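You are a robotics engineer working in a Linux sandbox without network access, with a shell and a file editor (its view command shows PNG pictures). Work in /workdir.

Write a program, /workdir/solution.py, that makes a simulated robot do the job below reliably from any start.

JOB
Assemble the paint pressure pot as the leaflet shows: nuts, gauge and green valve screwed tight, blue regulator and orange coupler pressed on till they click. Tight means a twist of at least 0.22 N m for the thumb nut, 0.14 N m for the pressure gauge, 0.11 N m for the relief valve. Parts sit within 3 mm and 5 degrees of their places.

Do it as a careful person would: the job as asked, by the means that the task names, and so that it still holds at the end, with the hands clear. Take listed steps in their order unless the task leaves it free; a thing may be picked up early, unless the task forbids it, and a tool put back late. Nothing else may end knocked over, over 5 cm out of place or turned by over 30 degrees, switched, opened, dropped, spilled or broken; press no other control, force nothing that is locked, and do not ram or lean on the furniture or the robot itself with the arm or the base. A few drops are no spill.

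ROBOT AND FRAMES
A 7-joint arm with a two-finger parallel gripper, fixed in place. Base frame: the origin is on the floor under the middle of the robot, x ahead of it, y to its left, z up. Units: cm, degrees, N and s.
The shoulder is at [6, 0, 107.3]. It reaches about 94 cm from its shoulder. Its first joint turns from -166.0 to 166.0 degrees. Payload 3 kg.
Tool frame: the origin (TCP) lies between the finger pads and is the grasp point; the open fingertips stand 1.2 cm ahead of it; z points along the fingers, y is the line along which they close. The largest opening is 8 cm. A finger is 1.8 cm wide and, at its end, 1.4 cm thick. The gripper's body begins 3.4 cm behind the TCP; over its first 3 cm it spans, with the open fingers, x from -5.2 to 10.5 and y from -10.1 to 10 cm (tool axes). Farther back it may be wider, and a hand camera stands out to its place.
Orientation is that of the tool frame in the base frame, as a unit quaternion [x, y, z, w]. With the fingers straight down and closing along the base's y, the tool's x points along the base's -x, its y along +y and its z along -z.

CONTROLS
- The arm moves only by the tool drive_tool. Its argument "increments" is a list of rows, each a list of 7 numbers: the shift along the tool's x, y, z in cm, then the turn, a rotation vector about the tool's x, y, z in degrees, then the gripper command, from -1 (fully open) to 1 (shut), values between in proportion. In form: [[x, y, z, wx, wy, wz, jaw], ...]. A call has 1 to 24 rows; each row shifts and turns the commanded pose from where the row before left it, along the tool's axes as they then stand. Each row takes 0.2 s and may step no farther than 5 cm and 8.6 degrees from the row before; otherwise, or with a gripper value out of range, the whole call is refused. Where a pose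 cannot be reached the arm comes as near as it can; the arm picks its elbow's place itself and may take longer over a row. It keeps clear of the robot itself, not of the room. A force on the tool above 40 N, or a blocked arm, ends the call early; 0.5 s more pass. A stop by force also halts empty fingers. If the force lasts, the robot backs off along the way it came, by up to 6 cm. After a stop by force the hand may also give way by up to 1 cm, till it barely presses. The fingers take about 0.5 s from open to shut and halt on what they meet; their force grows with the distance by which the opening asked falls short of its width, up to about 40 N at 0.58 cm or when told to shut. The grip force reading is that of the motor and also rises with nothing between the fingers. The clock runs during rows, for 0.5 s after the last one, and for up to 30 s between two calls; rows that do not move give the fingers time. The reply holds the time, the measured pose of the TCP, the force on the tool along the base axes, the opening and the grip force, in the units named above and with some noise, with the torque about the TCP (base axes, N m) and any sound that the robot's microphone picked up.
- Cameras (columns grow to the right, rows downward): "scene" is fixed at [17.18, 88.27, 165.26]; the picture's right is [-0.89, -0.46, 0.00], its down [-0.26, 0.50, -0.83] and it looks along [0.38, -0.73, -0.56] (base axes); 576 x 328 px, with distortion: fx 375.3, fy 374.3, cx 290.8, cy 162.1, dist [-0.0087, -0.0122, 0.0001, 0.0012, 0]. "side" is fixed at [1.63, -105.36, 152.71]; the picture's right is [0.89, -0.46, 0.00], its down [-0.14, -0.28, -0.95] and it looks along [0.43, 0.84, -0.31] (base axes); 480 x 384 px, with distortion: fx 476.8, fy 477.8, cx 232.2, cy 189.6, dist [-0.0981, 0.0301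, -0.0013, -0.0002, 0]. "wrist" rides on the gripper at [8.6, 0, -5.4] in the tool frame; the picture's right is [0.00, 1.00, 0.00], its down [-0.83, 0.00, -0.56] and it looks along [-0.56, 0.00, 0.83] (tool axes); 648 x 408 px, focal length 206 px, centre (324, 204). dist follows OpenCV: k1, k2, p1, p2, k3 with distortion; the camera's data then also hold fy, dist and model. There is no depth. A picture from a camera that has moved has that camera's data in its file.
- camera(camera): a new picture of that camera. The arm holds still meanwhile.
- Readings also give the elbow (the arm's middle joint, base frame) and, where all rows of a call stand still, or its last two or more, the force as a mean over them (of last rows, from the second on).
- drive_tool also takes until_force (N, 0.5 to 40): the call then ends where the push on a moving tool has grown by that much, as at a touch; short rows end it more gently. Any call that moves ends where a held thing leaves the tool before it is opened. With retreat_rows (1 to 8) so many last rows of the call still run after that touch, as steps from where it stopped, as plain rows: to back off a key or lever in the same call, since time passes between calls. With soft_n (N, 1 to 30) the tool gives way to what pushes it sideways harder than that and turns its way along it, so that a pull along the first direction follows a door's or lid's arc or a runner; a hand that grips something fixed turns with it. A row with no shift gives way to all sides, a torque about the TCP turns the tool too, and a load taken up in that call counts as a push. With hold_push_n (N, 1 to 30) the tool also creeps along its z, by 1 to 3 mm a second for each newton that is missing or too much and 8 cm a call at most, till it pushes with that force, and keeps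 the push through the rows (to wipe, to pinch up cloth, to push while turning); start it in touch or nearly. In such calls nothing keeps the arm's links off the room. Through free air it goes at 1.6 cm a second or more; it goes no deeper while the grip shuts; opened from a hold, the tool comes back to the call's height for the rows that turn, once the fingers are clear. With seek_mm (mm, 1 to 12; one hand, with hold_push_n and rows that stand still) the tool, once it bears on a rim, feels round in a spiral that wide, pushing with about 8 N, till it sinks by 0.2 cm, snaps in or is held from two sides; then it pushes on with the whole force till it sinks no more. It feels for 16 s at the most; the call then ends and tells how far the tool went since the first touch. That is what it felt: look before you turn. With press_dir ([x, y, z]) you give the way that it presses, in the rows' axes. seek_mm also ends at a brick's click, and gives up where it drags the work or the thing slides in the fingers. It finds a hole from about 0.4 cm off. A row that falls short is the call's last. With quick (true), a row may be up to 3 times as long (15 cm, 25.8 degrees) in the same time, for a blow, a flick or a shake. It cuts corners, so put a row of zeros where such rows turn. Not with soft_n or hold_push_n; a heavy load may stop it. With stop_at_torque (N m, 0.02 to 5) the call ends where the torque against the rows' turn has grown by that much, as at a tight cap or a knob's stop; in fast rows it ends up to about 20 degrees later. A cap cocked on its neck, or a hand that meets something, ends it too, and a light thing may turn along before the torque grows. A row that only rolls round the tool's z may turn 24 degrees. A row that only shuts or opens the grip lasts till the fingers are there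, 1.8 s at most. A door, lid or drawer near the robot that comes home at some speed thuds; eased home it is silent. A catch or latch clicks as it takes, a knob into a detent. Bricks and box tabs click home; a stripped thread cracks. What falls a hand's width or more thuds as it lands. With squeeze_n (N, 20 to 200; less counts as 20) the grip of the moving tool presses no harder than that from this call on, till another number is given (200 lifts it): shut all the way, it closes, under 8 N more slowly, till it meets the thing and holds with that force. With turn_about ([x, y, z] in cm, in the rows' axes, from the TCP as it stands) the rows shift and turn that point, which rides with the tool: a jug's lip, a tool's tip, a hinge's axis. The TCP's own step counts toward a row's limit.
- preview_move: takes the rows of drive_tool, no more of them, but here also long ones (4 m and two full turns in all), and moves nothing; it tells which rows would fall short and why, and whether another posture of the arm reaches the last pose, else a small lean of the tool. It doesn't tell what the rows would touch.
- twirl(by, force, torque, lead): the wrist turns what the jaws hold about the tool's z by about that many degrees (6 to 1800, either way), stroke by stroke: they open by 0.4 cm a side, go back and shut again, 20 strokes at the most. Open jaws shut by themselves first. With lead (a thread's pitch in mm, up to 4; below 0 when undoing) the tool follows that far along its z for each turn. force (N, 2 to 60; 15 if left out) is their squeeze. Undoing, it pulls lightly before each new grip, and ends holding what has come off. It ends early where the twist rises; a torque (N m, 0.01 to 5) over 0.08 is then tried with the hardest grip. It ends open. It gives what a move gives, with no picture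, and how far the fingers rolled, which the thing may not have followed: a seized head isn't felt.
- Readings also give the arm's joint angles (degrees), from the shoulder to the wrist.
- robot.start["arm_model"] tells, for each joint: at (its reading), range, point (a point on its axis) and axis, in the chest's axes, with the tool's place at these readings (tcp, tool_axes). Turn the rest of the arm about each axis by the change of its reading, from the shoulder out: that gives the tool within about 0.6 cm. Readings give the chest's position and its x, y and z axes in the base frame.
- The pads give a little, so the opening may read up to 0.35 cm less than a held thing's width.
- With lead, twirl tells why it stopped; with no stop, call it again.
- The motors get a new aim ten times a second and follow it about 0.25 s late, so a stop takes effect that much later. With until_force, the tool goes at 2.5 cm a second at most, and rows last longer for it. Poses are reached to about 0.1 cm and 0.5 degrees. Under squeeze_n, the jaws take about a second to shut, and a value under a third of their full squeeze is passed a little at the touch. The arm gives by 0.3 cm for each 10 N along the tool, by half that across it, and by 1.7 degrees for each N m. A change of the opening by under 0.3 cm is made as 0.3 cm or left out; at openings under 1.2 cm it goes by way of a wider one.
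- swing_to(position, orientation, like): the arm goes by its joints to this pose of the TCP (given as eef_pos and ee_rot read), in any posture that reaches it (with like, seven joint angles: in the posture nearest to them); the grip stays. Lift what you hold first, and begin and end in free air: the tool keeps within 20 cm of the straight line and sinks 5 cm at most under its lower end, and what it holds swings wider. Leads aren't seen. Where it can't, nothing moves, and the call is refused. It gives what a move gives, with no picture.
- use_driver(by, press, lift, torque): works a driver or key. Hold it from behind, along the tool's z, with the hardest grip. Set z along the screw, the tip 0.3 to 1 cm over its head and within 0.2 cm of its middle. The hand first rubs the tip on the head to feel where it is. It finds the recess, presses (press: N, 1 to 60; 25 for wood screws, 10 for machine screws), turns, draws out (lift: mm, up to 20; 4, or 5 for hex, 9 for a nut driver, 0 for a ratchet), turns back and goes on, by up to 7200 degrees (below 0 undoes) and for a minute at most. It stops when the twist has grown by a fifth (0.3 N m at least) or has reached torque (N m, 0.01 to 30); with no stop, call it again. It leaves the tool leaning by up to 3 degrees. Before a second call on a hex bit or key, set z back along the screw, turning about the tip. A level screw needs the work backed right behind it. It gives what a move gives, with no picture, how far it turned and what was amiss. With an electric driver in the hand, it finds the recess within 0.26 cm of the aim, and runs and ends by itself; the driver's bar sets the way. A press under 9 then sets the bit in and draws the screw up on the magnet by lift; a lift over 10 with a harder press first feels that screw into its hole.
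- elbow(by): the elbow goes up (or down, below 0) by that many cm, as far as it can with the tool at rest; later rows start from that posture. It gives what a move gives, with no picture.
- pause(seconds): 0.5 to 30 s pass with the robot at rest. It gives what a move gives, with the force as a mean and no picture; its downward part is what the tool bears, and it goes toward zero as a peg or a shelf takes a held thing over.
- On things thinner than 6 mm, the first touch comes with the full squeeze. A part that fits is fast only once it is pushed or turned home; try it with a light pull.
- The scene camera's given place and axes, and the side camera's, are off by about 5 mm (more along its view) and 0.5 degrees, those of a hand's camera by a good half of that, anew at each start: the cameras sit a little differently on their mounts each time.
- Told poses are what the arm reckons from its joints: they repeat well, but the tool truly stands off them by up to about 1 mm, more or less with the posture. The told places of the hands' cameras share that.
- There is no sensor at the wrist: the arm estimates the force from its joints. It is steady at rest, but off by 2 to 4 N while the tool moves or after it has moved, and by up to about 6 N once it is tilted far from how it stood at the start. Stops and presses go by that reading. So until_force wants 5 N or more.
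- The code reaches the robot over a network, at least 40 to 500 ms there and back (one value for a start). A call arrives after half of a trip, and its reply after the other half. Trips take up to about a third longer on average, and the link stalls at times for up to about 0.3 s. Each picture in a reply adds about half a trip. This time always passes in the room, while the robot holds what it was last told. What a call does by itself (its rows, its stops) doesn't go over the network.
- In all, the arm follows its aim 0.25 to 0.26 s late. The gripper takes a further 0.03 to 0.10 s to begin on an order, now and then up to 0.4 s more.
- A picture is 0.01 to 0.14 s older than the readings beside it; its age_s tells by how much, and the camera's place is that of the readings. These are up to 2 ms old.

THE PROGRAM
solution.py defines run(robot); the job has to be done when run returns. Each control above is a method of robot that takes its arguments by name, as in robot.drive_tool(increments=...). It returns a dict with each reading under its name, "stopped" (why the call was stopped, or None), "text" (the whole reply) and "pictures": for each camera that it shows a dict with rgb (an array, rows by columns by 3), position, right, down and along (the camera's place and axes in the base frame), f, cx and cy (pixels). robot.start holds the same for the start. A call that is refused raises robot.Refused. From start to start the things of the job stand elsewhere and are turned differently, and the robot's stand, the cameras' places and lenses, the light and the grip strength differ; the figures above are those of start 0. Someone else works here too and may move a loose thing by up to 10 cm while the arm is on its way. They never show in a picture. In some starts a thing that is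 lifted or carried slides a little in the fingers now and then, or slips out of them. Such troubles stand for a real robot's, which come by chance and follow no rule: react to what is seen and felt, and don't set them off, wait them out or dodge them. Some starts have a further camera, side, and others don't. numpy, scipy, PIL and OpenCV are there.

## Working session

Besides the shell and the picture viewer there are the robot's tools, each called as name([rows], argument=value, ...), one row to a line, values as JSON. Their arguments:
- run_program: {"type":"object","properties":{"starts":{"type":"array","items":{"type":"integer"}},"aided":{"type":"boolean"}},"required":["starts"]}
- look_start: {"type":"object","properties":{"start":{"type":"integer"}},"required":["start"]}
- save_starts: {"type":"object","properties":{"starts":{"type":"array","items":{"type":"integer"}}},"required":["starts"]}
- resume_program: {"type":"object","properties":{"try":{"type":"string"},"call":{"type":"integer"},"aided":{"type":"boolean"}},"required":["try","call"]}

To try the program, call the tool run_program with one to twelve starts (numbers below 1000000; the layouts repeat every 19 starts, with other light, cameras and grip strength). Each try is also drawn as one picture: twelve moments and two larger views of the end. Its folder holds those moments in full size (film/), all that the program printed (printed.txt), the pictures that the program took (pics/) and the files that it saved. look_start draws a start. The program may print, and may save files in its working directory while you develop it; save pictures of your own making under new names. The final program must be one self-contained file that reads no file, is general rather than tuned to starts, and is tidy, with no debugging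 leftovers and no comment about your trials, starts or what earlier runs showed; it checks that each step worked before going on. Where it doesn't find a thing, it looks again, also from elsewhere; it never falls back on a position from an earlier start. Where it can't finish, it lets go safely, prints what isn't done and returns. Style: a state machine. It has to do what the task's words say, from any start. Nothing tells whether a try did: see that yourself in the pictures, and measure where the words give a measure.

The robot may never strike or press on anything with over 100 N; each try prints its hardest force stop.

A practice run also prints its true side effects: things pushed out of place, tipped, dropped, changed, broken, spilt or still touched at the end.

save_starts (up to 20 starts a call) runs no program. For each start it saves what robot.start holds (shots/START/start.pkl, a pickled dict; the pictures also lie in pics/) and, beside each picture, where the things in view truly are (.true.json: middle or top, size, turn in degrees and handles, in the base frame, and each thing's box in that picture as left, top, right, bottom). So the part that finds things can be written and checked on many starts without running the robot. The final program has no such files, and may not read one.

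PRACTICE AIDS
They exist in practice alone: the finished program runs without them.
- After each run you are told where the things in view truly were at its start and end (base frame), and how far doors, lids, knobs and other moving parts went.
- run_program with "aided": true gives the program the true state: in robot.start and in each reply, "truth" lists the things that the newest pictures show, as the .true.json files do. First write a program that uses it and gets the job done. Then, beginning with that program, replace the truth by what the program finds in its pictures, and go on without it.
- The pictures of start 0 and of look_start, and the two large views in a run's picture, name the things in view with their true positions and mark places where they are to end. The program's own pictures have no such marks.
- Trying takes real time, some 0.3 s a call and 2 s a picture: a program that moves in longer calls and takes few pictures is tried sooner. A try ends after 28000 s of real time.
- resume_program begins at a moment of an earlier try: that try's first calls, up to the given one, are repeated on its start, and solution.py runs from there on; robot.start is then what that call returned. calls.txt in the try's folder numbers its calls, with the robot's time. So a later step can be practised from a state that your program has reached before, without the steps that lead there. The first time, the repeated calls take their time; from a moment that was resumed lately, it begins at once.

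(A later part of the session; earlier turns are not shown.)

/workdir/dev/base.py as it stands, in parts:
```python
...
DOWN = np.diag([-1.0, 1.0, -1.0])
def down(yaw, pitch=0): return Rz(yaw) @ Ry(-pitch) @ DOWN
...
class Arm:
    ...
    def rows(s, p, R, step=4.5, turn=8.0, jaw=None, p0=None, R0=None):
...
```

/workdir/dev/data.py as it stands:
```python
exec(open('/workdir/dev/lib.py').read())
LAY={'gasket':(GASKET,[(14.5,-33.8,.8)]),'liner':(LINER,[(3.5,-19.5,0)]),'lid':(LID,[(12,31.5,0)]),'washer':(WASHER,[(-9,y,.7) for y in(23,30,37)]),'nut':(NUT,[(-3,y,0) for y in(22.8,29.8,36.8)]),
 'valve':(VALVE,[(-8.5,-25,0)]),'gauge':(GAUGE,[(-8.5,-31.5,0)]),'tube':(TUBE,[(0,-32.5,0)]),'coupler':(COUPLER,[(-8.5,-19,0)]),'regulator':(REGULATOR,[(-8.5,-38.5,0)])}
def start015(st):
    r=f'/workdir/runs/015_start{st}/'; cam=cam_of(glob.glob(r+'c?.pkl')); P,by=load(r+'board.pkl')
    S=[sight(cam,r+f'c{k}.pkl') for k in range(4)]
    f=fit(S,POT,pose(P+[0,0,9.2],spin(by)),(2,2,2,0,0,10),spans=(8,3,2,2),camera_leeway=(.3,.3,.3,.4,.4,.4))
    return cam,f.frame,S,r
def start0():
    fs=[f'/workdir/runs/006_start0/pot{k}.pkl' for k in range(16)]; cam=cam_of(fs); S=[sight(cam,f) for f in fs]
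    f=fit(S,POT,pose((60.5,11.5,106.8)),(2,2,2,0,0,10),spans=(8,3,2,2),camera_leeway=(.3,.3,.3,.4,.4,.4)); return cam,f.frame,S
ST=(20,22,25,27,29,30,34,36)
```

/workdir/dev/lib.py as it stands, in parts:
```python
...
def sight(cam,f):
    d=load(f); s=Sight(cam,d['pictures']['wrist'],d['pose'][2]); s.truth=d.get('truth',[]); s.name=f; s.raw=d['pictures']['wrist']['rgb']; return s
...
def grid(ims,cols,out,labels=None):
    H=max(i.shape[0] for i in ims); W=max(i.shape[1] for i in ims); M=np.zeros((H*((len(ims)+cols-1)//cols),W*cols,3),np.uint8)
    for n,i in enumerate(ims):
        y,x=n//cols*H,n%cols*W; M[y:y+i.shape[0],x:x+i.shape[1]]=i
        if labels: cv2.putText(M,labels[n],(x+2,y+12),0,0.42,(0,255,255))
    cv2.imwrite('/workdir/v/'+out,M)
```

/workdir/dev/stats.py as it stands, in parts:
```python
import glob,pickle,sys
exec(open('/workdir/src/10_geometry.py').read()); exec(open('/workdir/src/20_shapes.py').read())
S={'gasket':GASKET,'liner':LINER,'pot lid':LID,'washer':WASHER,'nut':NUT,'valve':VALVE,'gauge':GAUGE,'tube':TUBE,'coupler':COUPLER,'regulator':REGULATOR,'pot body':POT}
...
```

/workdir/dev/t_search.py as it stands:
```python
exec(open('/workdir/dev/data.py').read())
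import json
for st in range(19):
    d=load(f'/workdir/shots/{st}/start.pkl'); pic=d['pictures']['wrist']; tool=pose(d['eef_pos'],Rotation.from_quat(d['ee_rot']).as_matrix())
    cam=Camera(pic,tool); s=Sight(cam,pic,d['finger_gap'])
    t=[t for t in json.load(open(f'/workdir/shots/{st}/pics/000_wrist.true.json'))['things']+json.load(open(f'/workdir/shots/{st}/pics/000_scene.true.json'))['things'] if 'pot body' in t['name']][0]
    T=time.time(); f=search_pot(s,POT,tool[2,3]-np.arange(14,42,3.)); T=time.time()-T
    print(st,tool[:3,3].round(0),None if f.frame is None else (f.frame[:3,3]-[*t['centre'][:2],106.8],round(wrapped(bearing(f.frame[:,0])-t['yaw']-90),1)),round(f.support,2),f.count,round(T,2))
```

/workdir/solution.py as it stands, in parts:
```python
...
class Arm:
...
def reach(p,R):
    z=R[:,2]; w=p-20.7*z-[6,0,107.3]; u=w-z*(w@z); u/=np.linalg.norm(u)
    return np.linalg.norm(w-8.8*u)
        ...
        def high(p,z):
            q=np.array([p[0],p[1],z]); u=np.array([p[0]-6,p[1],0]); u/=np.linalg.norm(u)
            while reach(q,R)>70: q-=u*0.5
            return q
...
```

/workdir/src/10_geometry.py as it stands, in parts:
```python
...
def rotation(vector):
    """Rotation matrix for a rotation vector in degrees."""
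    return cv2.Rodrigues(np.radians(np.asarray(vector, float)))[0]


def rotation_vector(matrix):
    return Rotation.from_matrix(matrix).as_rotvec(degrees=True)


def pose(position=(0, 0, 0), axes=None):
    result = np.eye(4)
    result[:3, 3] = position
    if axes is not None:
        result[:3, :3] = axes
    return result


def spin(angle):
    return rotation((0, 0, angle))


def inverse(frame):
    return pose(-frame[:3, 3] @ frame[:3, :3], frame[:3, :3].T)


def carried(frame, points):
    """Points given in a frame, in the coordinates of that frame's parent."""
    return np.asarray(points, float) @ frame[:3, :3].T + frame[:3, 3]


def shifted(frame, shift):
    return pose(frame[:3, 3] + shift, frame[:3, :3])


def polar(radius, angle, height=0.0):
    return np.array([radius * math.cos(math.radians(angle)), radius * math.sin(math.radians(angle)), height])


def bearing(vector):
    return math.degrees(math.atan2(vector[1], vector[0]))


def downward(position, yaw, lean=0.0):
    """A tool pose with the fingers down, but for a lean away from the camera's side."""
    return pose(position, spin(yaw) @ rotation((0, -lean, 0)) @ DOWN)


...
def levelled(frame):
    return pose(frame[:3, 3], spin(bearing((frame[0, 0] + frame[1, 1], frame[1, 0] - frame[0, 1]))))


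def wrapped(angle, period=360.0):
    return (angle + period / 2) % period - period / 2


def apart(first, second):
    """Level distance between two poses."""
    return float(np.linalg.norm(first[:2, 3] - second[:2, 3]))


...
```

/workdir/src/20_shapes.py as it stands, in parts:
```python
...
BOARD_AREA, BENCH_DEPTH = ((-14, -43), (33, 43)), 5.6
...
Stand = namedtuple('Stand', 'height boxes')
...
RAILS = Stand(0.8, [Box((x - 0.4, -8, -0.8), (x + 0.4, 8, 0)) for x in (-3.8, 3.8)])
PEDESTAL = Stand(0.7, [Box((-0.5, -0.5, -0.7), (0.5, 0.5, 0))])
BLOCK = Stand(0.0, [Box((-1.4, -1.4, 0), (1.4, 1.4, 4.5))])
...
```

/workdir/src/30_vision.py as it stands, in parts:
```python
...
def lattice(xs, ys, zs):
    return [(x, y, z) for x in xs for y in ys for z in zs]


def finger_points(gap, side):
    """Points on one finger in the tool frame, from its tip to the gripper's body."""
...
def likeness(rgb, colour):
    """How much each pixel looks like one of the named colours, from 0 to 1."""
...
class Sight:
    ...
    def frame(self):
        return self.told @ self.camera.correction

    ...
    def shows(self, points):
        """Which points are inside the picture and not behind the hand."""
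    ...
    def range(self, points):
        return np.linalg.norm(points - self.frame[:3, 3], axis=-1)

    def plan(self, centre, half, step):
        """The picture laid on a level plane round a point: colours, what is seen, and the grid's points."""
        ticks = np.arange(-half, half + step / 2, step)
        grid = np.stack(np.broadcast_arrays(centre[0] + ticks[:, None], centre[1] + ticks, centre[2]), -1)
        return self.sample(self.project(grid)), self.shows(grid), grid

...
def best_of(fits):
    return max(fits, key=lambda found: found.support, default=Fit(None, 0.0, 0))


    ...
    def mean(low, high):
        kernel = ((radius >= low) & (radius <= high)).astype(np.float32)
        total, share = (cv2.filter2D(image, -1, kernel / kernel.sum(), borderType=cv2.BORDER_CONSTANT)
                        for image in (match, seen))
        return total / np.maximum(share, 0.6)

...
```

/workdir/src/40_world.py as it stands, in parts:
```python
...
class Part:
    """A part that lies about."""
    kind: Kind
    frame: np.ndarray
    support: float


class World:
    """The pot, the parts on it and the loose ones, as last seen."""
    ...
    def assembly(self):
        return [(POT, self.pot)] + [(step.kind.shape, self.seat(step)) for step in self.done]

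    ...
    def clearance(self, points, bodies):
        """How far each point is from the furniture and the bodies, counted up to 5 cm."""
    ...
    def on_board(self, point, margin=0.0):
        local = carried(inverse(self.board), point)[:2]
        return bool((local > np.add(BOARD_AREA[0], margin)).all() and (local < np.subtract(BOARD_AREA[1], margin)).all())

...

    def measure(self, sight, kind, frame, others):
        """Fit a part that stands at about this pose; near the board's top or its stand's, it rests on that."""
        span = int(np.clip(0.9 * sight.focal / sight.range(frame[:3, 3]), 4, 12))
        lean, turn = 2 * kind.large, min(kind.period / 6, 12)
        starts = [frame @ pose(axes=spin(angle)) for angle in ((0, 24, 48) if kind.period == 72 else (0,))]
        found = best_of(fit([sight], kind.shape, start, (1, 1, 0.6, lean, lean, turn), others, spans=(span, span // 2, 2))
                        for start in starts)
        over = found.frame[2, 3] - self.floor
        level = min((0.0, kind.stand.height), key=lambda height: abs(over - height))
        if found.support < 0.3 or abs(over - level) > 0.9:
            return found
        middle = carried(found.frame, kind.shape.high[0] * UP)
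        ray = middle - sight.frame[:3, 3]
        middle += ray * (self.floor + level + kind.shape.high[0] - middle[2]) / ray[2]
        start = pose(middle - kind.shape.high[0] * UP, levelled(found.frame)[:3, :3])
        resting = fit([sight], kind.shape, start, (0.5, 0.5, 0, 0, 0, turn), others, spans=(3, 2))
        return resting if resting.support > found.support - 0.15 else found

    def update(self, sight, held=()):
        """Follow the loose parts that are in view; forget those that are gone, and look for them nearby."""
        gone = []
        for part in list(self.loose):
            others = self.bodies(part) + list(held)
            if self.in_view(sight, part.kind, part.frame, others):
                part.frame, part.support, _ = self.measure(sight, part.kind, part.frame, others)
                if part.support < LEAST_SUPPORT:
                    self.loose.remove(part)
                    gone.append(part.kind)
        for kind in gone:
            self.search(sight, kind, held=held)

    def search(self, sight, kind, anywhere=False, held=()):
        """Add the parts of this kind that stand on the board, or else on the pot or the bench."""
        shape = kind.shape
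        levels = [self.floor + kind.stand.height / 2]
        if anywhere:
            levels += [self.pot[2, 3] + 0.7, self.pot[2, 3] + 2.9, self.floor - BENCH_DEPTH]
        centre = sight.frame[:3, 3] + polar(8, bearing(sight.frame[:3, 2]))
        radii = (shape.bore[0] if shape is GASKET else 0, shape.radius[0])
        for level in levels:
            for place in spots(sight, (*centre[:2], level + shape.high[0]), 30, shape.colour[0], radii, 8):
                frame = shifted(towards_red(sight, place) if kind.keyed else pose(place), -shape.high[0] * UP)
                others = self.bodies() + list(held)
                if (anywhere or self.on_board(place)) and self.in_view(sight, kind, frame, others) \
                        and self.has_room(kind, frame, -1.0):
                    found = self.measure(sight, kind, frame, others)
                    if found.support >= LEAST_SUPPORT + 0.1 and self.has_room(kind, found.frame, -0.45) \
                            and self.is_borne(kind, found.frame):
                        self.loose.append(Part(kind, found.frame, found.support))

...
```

```bash
cd /workdir && sed -i "s/if 'pot body' in t\['name'\]\]\[0\]/if 'pot lid' in t['name'] or 'liner' in t['name']][0]; t['centre']=np.array(t['centre'])-spin(t['yaw']+90)@((12,31.5,0) if 'lid' in t['name'] else (3.5,-19.5,0))/" dev/t_search.py && python3 dev/t_search.py; cat > dev/t_w.py <<'E'
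exec(open('/workdir/dev/data.py').read())
ims=[]
for st in ST:
    cam,pot,S,r=start015(st); w=World(pot); s=sight(cam,r+'sl.pkl')
    if not s.shows(carried(w.board,[(-9,30,1)]))[0]: s=sight(cam,r+'sr.pkl')
    c,seen,g=s.plan(carried(w.board,(-9,30,1.1)),9,0.1); m=likeness(c,BRASS)
    ims.append(np.hstack([c[...,::-1].clip(0,255),np.dstack([m*255]*3)]).astype(np.uint8))
    print(st,[(lambda f:(round(f.support,2),carried(inverse(w.board),f.frame[:3,3]).round(2)))(fit([s],WASHER,w.board@pose((-9,y,.35)),(1,1,.6,0,0,0),spans=(6,3,2))) for y in (23,30,37)],s.range(carried(w.board,(-9,30,1))).round(1))
grid(ims,4,'a.png')
E
python3 dev/t_w.py
```

```text
0 [ 37. -12. 136.] (array([ 0.039, -0.087,  0.263]), 0.4) 0.88 276 0.27
1 [ 46.  12. 135.] (array([-0.284, -0.203,  0.413]), -0.4) 0.94 402 0.26
2 [ 53. -10. 131.] (array([0.287, 0.101, 0.046]), 0.7) 0.96 395 0.43
3 [  2.  49. 135.] (array([-0.4  , -0.46 ,  0.581]), -0.7) 0.77 310 0.38
4 [ 24.  33. 133.] (array([-0.127, -0.274, -0.349]), 0.2) 0.96 410 0.35
5 [ 29.  41. 135.] (array([ 0.16 , -0.038,  0.189]), -0.1) 0.99 436 0.4
6 [ 13.  54. 128.] (array([-0.157, -0.178, -0.562]), -0.2) 0.86 332 0.43
7 [ 35.  31. 135.] (array([ 0.364, -0.399, -0.302]), -0.4) 0.83 251 0.39
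8 [ 48.   3. 133.] (array([ 0.121, -0.717,  0.427]), 135.0) 0.66 129 0.32
9 [ 27.  30. 135.] (array([-0.068,  0.336, -0.266]), -1.0) 1.0 429 0.43
10 [ 48.  27. 135.] (array([-0.302,  0.106,  0.191]), -0.1) 0.98 400 0.36
11 [ 17.  40. 126.] (array([-0.392,  0.202,  0.2  ]), -0.8) 0.92 327 0.33
12 [ 16.  38. 135.] (array([-0.554,  0.277,  0.534]), -0.2) 0.85 334 0.32
13 [ 46.  16. 132.] (array([ 0.383, -0.373,  0.134]), 133.6) 0.9 196 0.35
14 [ 55.   8. 128.] (array([ 0.408, -0.345, -0.272]), 134.4) 0.77 144 0.29
15 [ 30.  24. 129.] (array([-0.015, -0.266, -0.081]), -0.1) 0.94 283 0.34
16 [ 32.  42. 131.] (array([ 0.22 , -0.05 ,  0.083]), -0.3) 0.95 440 0.4
17 [ 55.  -6. 131.] (array([ 0.135, -0.047, -0.237]), 0.8) 0.97 349 0.27
18 [ 46.  -5. 136.] (array([0.227, 0.215, 0.054]), -0.2) 0.9 168 0.3
20 [(0.94, array([-8.92, 23.08,  0.56])), (1.0, array([-8.98, 30.1 ,  0.08])), (1.0, array([-9.  , 37.58, -0.48]))] 29.0
22 [(0.0, array([-9.  , 23.  ,  0.35])), (0.0, array([-9.  , 30.  ,  0.35])), (0.0, array([-9.  , 37.  ,  0.35]))] 62.8
25 [(0.97, array([-8.87, 23.03,  1.69])), (0.95, array([-8.96, 30.18, -0.14])), (0.94, array([-8.96, 37.54, -0.44]))] 28.0
27 [(0.91, array([-8.88, 23.1 ,  0.6 ])), (1.0, array([-8.91, 30.1 ,  0.15])), (1.0, array([-8.94, 37.55, -0.43]))] 29.2
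29 [(0.97, array([-8.9 , 22.97,  1.31])), (0.95, array([-9.02, 30.18, -0.08])), (1.0, array([-9.02, 37.34, -0.04]))] 29.3
30 [(0.83, array([-8.97, 23.13,  0.73])), (1.0, array([-8.99, 30.17, -0.07])), (1.0, array([-9.02, 37.63, -0.57]))] 29.3
34 [(1.0, array([-8.99, 23.04,  0.46])), (1.0, array([-9.07, 30.19, -0.42])), (1.0, array([-9.1 , 37.52, -0.47]))] 29.1
36 [(1.0, array([-8.96, 23.07,  1.19])), (1.0, array([-9.04, 30.29, -0.5 ])), (1.0, array([-9.06, 37.6 , -0.51]))] 28.9
```

View /workdir/v/a.png

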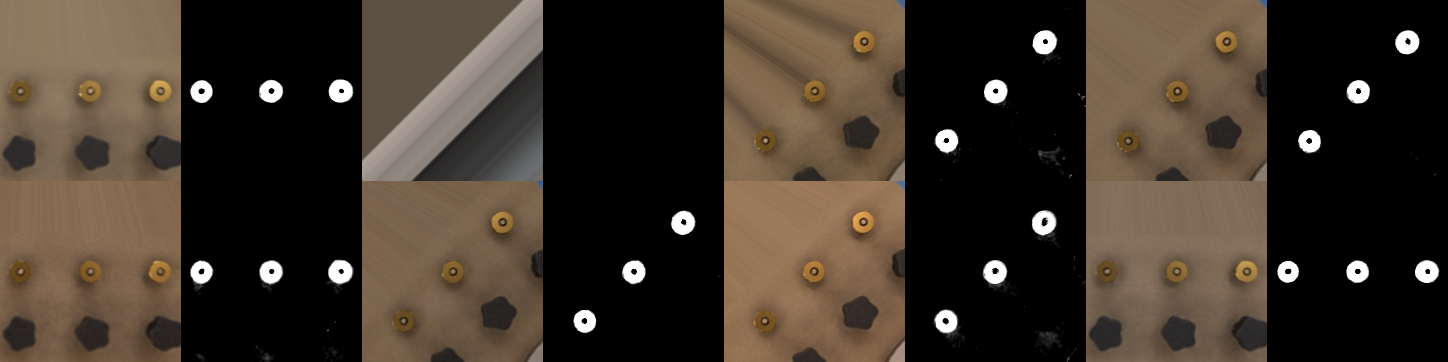

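```bash
cd /workdir && python3 - <<'E'
s=open('src/40_world.py').read()
s=s.replace('''    frame: np.ndarray
    support: float

''','''    frame: np.ndarray
    support: float
    sight: Sight            # in which it was last seen

''')
a=s.index('    def measure('); b=s.index('    def update(')
s=s[:a]+'''    def measure(self, sight, kind, frame, others, earlier=None):
        """Fit a part that stands at about this pose. An earlier sight of it helps to tell its height."""
        span = int(np.clip(0.9 * sight.focal / sight.range(frame[:3, 3]), 4, 12))
        lean, turn = 2 * kind.large, min(kind.period / 6, 12)
        leeway = (1, 1, 0.6, lean, lean, turn)
        starts = [frame @ pose(axes=spin(angle)) for angle in ((0, 24, 48) if kind.period == 72 else (0,))]
        found = best_of(fit([sight], kind.shape, start, leeway, others, (span, span // 2, 2)) for start in starts)
        if earlier and found.support > 0.3 and apart(found.frame, frame) < 1.2:
            both = fit([sight, earlier], kind.shape, found.frame, leeway, others, (5, 3, 2))
            found = both if both.support > found.support - 0.15 else found
        over = found.frame[2, 3] - self.floor
        level = min((0.0, kind.stand.height), key=lambda height: abs(over - height))
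        if found.support < 0.3 or abs(over - level) > 1.2:
            return found
        top = kind.shape.high[0] * UP
        ray = carried(found.frame, top) - sight.frame[:3, 3]
        foot = sight.frame[:3, 3] + ray * (self.floor + level + top[2] - sight.frame[2, 3]) / ray[2] - top
        resting = fit([sight], kind.shape, pose(foot, levelled(found.frame)[:3, :3]), (0.5, 0.5, 0, 0, 0, turn), others, (3, 2))
        return resting if resting.support > found.support - 0.15 else found

'''+s[b:]
s=s.replace('''                part.frame, part.support, _ = self.measure(sight, part.kind, part.frame, others)
''','''                part.frame, part.support, _ = self.measure(sight, part.kind, part.frame, others, part.sight)
                part.sight = sight
''').replace("Part(kind, found.frame, found.support))","Part(kind, found.frame, found.support, sight))")
open('src/40_world.py','w').write(s)
s=open('src/20_shapes.py').read()
s=s.replace("PEDESTAL = Stand(0.7, [Box((-0.5, -0.5, -0.7), (0.5, 0.5, 0))])","PEDESTAL = Stand(0.7, [])")
open('src/20_shapes.py','w').write(s)
E
cat > src/50_arm.py <<'E'
# ---------------------------------------------------------------- the arm

class Trouble(Exception):
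    """A step did not go as it should."""


class Arm:
    """Turns poses into rows for the robot, and keeps its latest readings."""

    STEP, TURN, ROLL = 4.0, 8.2, 24.0   # the most in one row: shift, turn, and a roll alone
    TOUCH = 7                           # force that counts as a touch

    def __init__(self, robot):
        self.robot, self.jaw, self.sounds = robot, -1.0, []
        self.read(robot.start)
        model = robot.start['arm_model']
        shoulder, elbow, wrist = (np.array(model['point'][index]) for index in (1, 3, 5))
        along = np.array(model['tool_axes'][2])
        self.shoulder = shoulder + robot.start['chest position']
        self.wrist_back = (model['tcp'] - wrist) @ along
        self.wrist_aside = np.linalg.norm(np.cross(model['tcp'] - wrist, along))
        self.span = np.linalg.norm(elbow - shoulder) + np.linalg.norm(wrist - elbow) - 1.3
        self.roll_range = model['range'][6]

    def read(self, reply):
        self.tool = pose(reply['eef_pos'], Rotation.from_quat(reply['ee_rot']).as_matrix())
        self.gap, self.force = reply['finger_gap'], np.array(reply['contact_force'])
        self.roll, self.stopped = reply['joint angles'][6], reply['stopped']
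        self.sounds += [line for line in reply['text'].splitlines() if line.startswith('heard')]

    def azimuth(self, point):
        return bearing(point - self.shoulder)

    def heading(self, tool):
        """The tool's lean as a rotation vector, and its yaw, counted so that it does not jump within the wrist's range."""
        axis = np.cross(-UP, tool[:3, 2])
        lean = axis * math.degrees(math.atan2(np.linalg.norm(axis), -tool[2, 2])) / (np.linalg.norm(axis) + 1e-12)
        middle = self.azimuth(tool[:3, 3]) - np.mean(self.roll_range)
        return lean, middle + wrapped(bearing(rotation(-lean) @ -tool[:3, 0]) - middle)

    def roll_at(self, tool):
        """About where the last joint stands at this pose."""
        return self.azimuth(tool[:3, 3]) - self.heading(tool)[1]

    def overreach(self, tool):
        """By how much the pose lies beyond the arm's reach."""
        along = tool[:3, 2]
        wrist = tool[:3, 3] - self.wrist_back * along - self.shoulder
        return math.hypot(wrist @ along, np.linalg.norm(np.cross(wrist, along)) - self.wrist_aside) - self.span

    def reaches(self, tool):
        return self.overreach(tool) <= 0 and self.roll_range[0] + 24 <= self.roll_at(tool) <= self.roll_range[1] - 24

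    def drawn_in(self, tool):
        """The pose, brought toward the shoulder at the same height till it is within reach."""
        inward = polar(-0.5, self.azimuth(tool[:3, 3]))
        for _ in range(80):
            if self.overreach(tool) > 0:
                tool = shifted(tool, inward)
        return tool

    def between(self, start, goal, step):
        """Poses from the start to the goal, one for each row."""
        (lean, yaw), (goal_lean, goal_yaw) = self.heading(start), self.heading(goal)
        shift = goal[:3, 3] - start[:3, 3]
        count = max(1, math.ceil(np.linalg.norm(shift) / step),
                    math.ceil((np.linalg.norm(goal_lean - lean) + abs(goal_yaw - yaw)) / self.TURN))
        return [pose(start[:3, 3] + share * shift,
                     rotation(lean + share * (goal_lean - lean)) @ spin(yaw + share * (goal_yaw - yaw)) @ DOWN)
                for share in np.arange(1, count + 1) / count]

    def drive(self, rows, **options):
        for first in range(0, len(rows), 24):
            chunk = [[*map(float, row), self.jaw] for row in rows[first:first + 24]]
            self.read(self.robot.drive_tool(increments=chunk, **options))
            if self.stopped:
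                break

    def follow(self, poses, step=STEP, **options):
        """Go through the poses, starting from the measured one."""
        path = [self.tool]
        for goal in poses:
            path += self.between(path[-1], goal, step)
        moves = [inverse(before) @ after for before, after in zip(path, path[1:])]
        self.drive([(*move[:3, 3], *rotation_vector(move[:3, :3])) for move in moves], **options)

    def move(self, *poses, step=STEP, **options):
        """Go through free air; anything that stops the tool is trouble."""
        self.follow(poses, step, **options)
        if self.stopped or np.linalg.norm(self.tool[:3, 3] - poses[-1][:3, 3]) > 1.5:
            raise Trouble(self.stopped or 'the arm fell short')

    def feel(self, *poses, step=0.5):
        """Go slowly; True if something was touched on the way."""
        self.follow(poses, step, until_force=self.TOUCH)
        return bool(self.stopped)

    def rise(self, height):
        if self.feel(self.drawn_in(shifted(self.tool, height * UP))):
            raise Trouble(self.stopped)

    def turn(self, angle, **options):
        """Roll round the tool's own axis; above zero it turns a screw in."""
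        count = math.ceil(abs(angle) / self.ROLL)
        self.drive([(0, 0, 0, 0, 0, angle / count)] * count, **options)

    def open(self, gap):
        self.jaw = float(1 - gap / 4)
        self.drive([(0,) * 6], squeeze_n=200)

    def shut(self, squeeze):
        self.jaw = 1.0
        self.drive([(0,) * 6], squeeze_n=squeeze)

    def seek(self):
        """Feel round for the hole under what is held."""
        self.drive([(0,) * 6] * 4, hold_push_n=4, seek_mm=3, press_dir=[float(part) for part in -self.tool[2, :3]])

    def twirl(self, angle, thread):
        self.read(self.robot.twirl(by=angle, force=15, torque=thread.torque, lead=10 * thread.pitch))
        self.jaw = float(1 - self.gap / 4)


E
cat > src/60_plan.py <<'E'
# ---------------------------------------------------------------- planning

HOVER = 1.5         # height over the first touch at which a part waits for a last look
STAND_OFF = 4.0     # height over its grip from which a part is approached


class Planner:
    """Chooses grips, ways and viewpoints that the arm reaches and that keep clear of everything known."""

    def __init__(self, arm, world):
        self.arm, self.world = arm, world

    def crowding(self, tool, gap, bodies):
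        """How near the hand comes to things; infinite if it touches them."""
        fingers = np.vstack([finger_points(gap, side) for side in (-1, 1)])
        room = self.world.clearance(carried(tool, np.vstack([fingers, HAND_BODY])), bodies)
        room[len(fingers):] -= 0.7
        return np.exp(-room / 0.6).sum() / 6 if room.min() > 0.07 else np.inf

    def grips(self, part):
        """Costs and tool poses of the possible grips on a part, the best first."""
        kind, bodies, options = part.kind, self.world.bodies(), []
        lift = lift_of(kind) * UP
        for turn in np.arange(0, 360, 36 if kind.period == 72 else 15) + 18 * (kind.period == 72):
            for side in (-1, 1) if kind.wall else (0,):
                for lean in sorted(range(-44, 45, 4), key=abs):
                    tool = part.frame @ downward(spin(turn) @ (0, side * kind.wall, kind.grip), turn, lean)
                    if self.arm.reaches(shifted(tool, lift)):
                        cost, rise = min((self.crowding(shifted(tool, rise * UP), kind.opening, bodies) + 12 * rise, rise)
                                         for rise in (0, 0.2, 0.42))
                        options.append((cost + 0.25 * abs(lean), shifted(tool, rise * UP)))
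                        break
        return sorted((option for option in options if option[0] < np.inf), key=lambda option: option[0])

    def placing(self, step, held, avoid=()):
        """Cost of the best way to seat what is held, and the part's pose there."""
        kind, seat, bodies = step.kind, self.world.seat(step), self.world.assembly()
        best = np.inf, None
        for turn in (0,) if kind.keyed else range(-180, 180, 15):
            goal = seat @ pose(axes=spin(turn))
            tool = goal @ inverse(held)
            if not self.arm.reaches(shifted(tool, (kind.entry + HOVER + 0.5) * UP)):
                continue
            cost = min(self.crowding(shifted(tool, rise * UP), kind.opening, bodies) + 12 * rise for rise in (0, 0.45, 0.7))
            if kind.thread:
                lean = np.linalg.norm(self.arm.heading(tool)[0])
                cost += np.inf if lean > 10 else 0.05 * abs(self.arm.roll_at(tool) + 120)
            else:
                cost += 0.02 * abs(wrapped(turn - bearing(self.world.pot[:3, :3].T @ self.upright_axis(held))))
            best = min(best, (cost + self.shunning(tool, avoid), goal), key=lambda option: option[0])
        return best

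    def upright_axis(self, held):
        return self.world.board[:3, 0]

    def shunning(self, tool, avoid):
        """A cost for holding the hand the way that has failed before."""
        return 6 * sum(np.linalg.norm(rotation_vector(other[:3, :3].T @ tool[:3, :3])) < 25 for other in avoid)

    def grasp(self, part, step, avoid):
        """The best grip with which the part can be seated, or else one to move it by; None if there is none."""
        now = self.arm.heading(self.arm.tool)[1]
        options = sorted(((cost + 0.015 * abs(self.arm.heading(tool)[1] - now) + self.shunning(tool, avoid), tool)
                          for cost, tool in self.grips(part)), key=lambda option: option[0])
        rated = []
        for cost, tool in options:
            cost += self.placing(step, inverse(tool) @ part.frame)[0]
            rated.append((cost, tool))
            if sum(cost < np.inf for cost, _ in rated) == 6:
                break
        return min(rated, key=lambda option: option[0], default=(np.inf, None))[1]

    def lowest(self, step, tool):
        """The least height over the seat at which the fingers are still clear."""
        heights = step.kind.rest + np.arange(0, 1.01, 0.05)
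        return next((height for height in heights
                     if self.crowding(shifted(tool, (height - 0.03) * UP), step.kind.opening, self.world.assembly()) < np.inf),
                    heights[-1])

    def route(self, goal, load):
        """Poses that lead up, across and down to the goal. load holds points of what is carried, in the tool frame."""
        arm, world, start = self.arm, self.world, self.arm.tool
        fingers = [finger_points(arm.gap, side)[::3] for side in (-1, 1)]
        points, bodies = np.vstack([*fingers, HAND_BODY, load]), world.bodies()

        def room(tool):
            return world.clearance(carried(tool, points), bodies).min()

        def clear(poses, margin):
            return all(room(tool) >= margin for tool in poses)

        direct = arm.between(start, goal, 2.0)
        margins = min(room(start), 1.5) - 0.25, min(room(goal), 1.5) - 0.25
        if apart(start, goal) < 3 and clear(direct, min(margins)) and all(map(arm.reaches, direct[:-1])):
            return [goal]
        hang = max(tool[2, 3] - carried(tool, points)[:, 2].min() for tool in (start, goal))
        for height in max(start[2, 3], goal[2, 3], world.floor + hang + 6.5) + np.arange(0, 24, 1.5):
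            corners = [arm.drawn_in(shifted(tool, (height - tool[2, 3]) * UP)) for tool in (start, goal)]
            across = [arm.drawn_in(tool) for tool in [corners[0], *arm.between(*corners, 0.9 * arm.STEP)]]
            if (clear(across, 1.5) and clear(arm.between(start, corners[0], 2.0), margins[0])
                    and clear(arm.between(corners[1], goal, 2.0), margins[1])):
                return [corners[0], *across, corners[1], goal]
        raise Trouble('no clear way')

    def viewpoint(self, target, turn=0, load=()):
        """A tool pose from which the camera has a good view of the target."""
        yaw, bodies = self.arm.azimuth(target) + turn, self.world.bodies()
        points = np.vstack([HAND_BODY, finger_points(0, 1), np.reshape(load, (-1, 3))])
        for distance in (24, 28, 33):
            for lean in (-12, 0, 12, 24, 36):
                tool = downward((0, 0, 0), yaw, lean)
                tool[:3, 3] = target - carried(tool, (8.6 - 0.42 * distance, 0, 0.9 * distance - 5.4))
                if self.arm.reaches(tool) and self.world.clearance(carried(tool, points), bodies).min() > 2.5:
                    return tool
        return None

    def free_spot(self, kind, held):
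        """A pose on the board, well within reach, at which what is held can be put down."""
        world, options = self.world, []
        here = self.arm.tool @ held
        for local in lattice(np.arange(BOARD_AREA[0][0], BOARD_AREA[1][0], 2), np.arange(BOARD_AREA[0][1], BOARD_AREA[1][1], 2), [0]):
            frame = pose(carried(world.board, local), levelled(here)[:3, :3])
            tool = frame @ inverse(held)
            upright = downward(tool[:3, 3] + lift_of(kind) * UP, self.arm.azimuth(tool[:3, 3]))
            if world.on_board(frame[:3, 3], kind.shape.extent + 1.5) and self.arm.reaches(shifted(tool, STAND_OFF * UP)):
                options.append((apart(frame, here) + 5 * max(self.arm.overreach(upright) + 2, 0), frame))
        skin = kind.shape.skin()
        skin[:, 2] = np.maximum(skin[:, 2], 2.0)
        for _, frame in sorted(options, key=lambda option: option[0]):
            if (world.clearance(carried(frame, skin), world.bodies()).min() > 1.9
                    and self.crowding(shifted(frame @ inverse(held), 0.45 * UP), kind.opening, world.bodies()) < np.inf):
                return frame
        return None


def lift_of(kind):
    """How far a part has to go straight up to be free of its stand."""
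    return max([STAND_OFF] + [box.middle[2] + box.half[2] + 1.2 for box in kind.stand.boxes])


E
```

```text
(no output)
```

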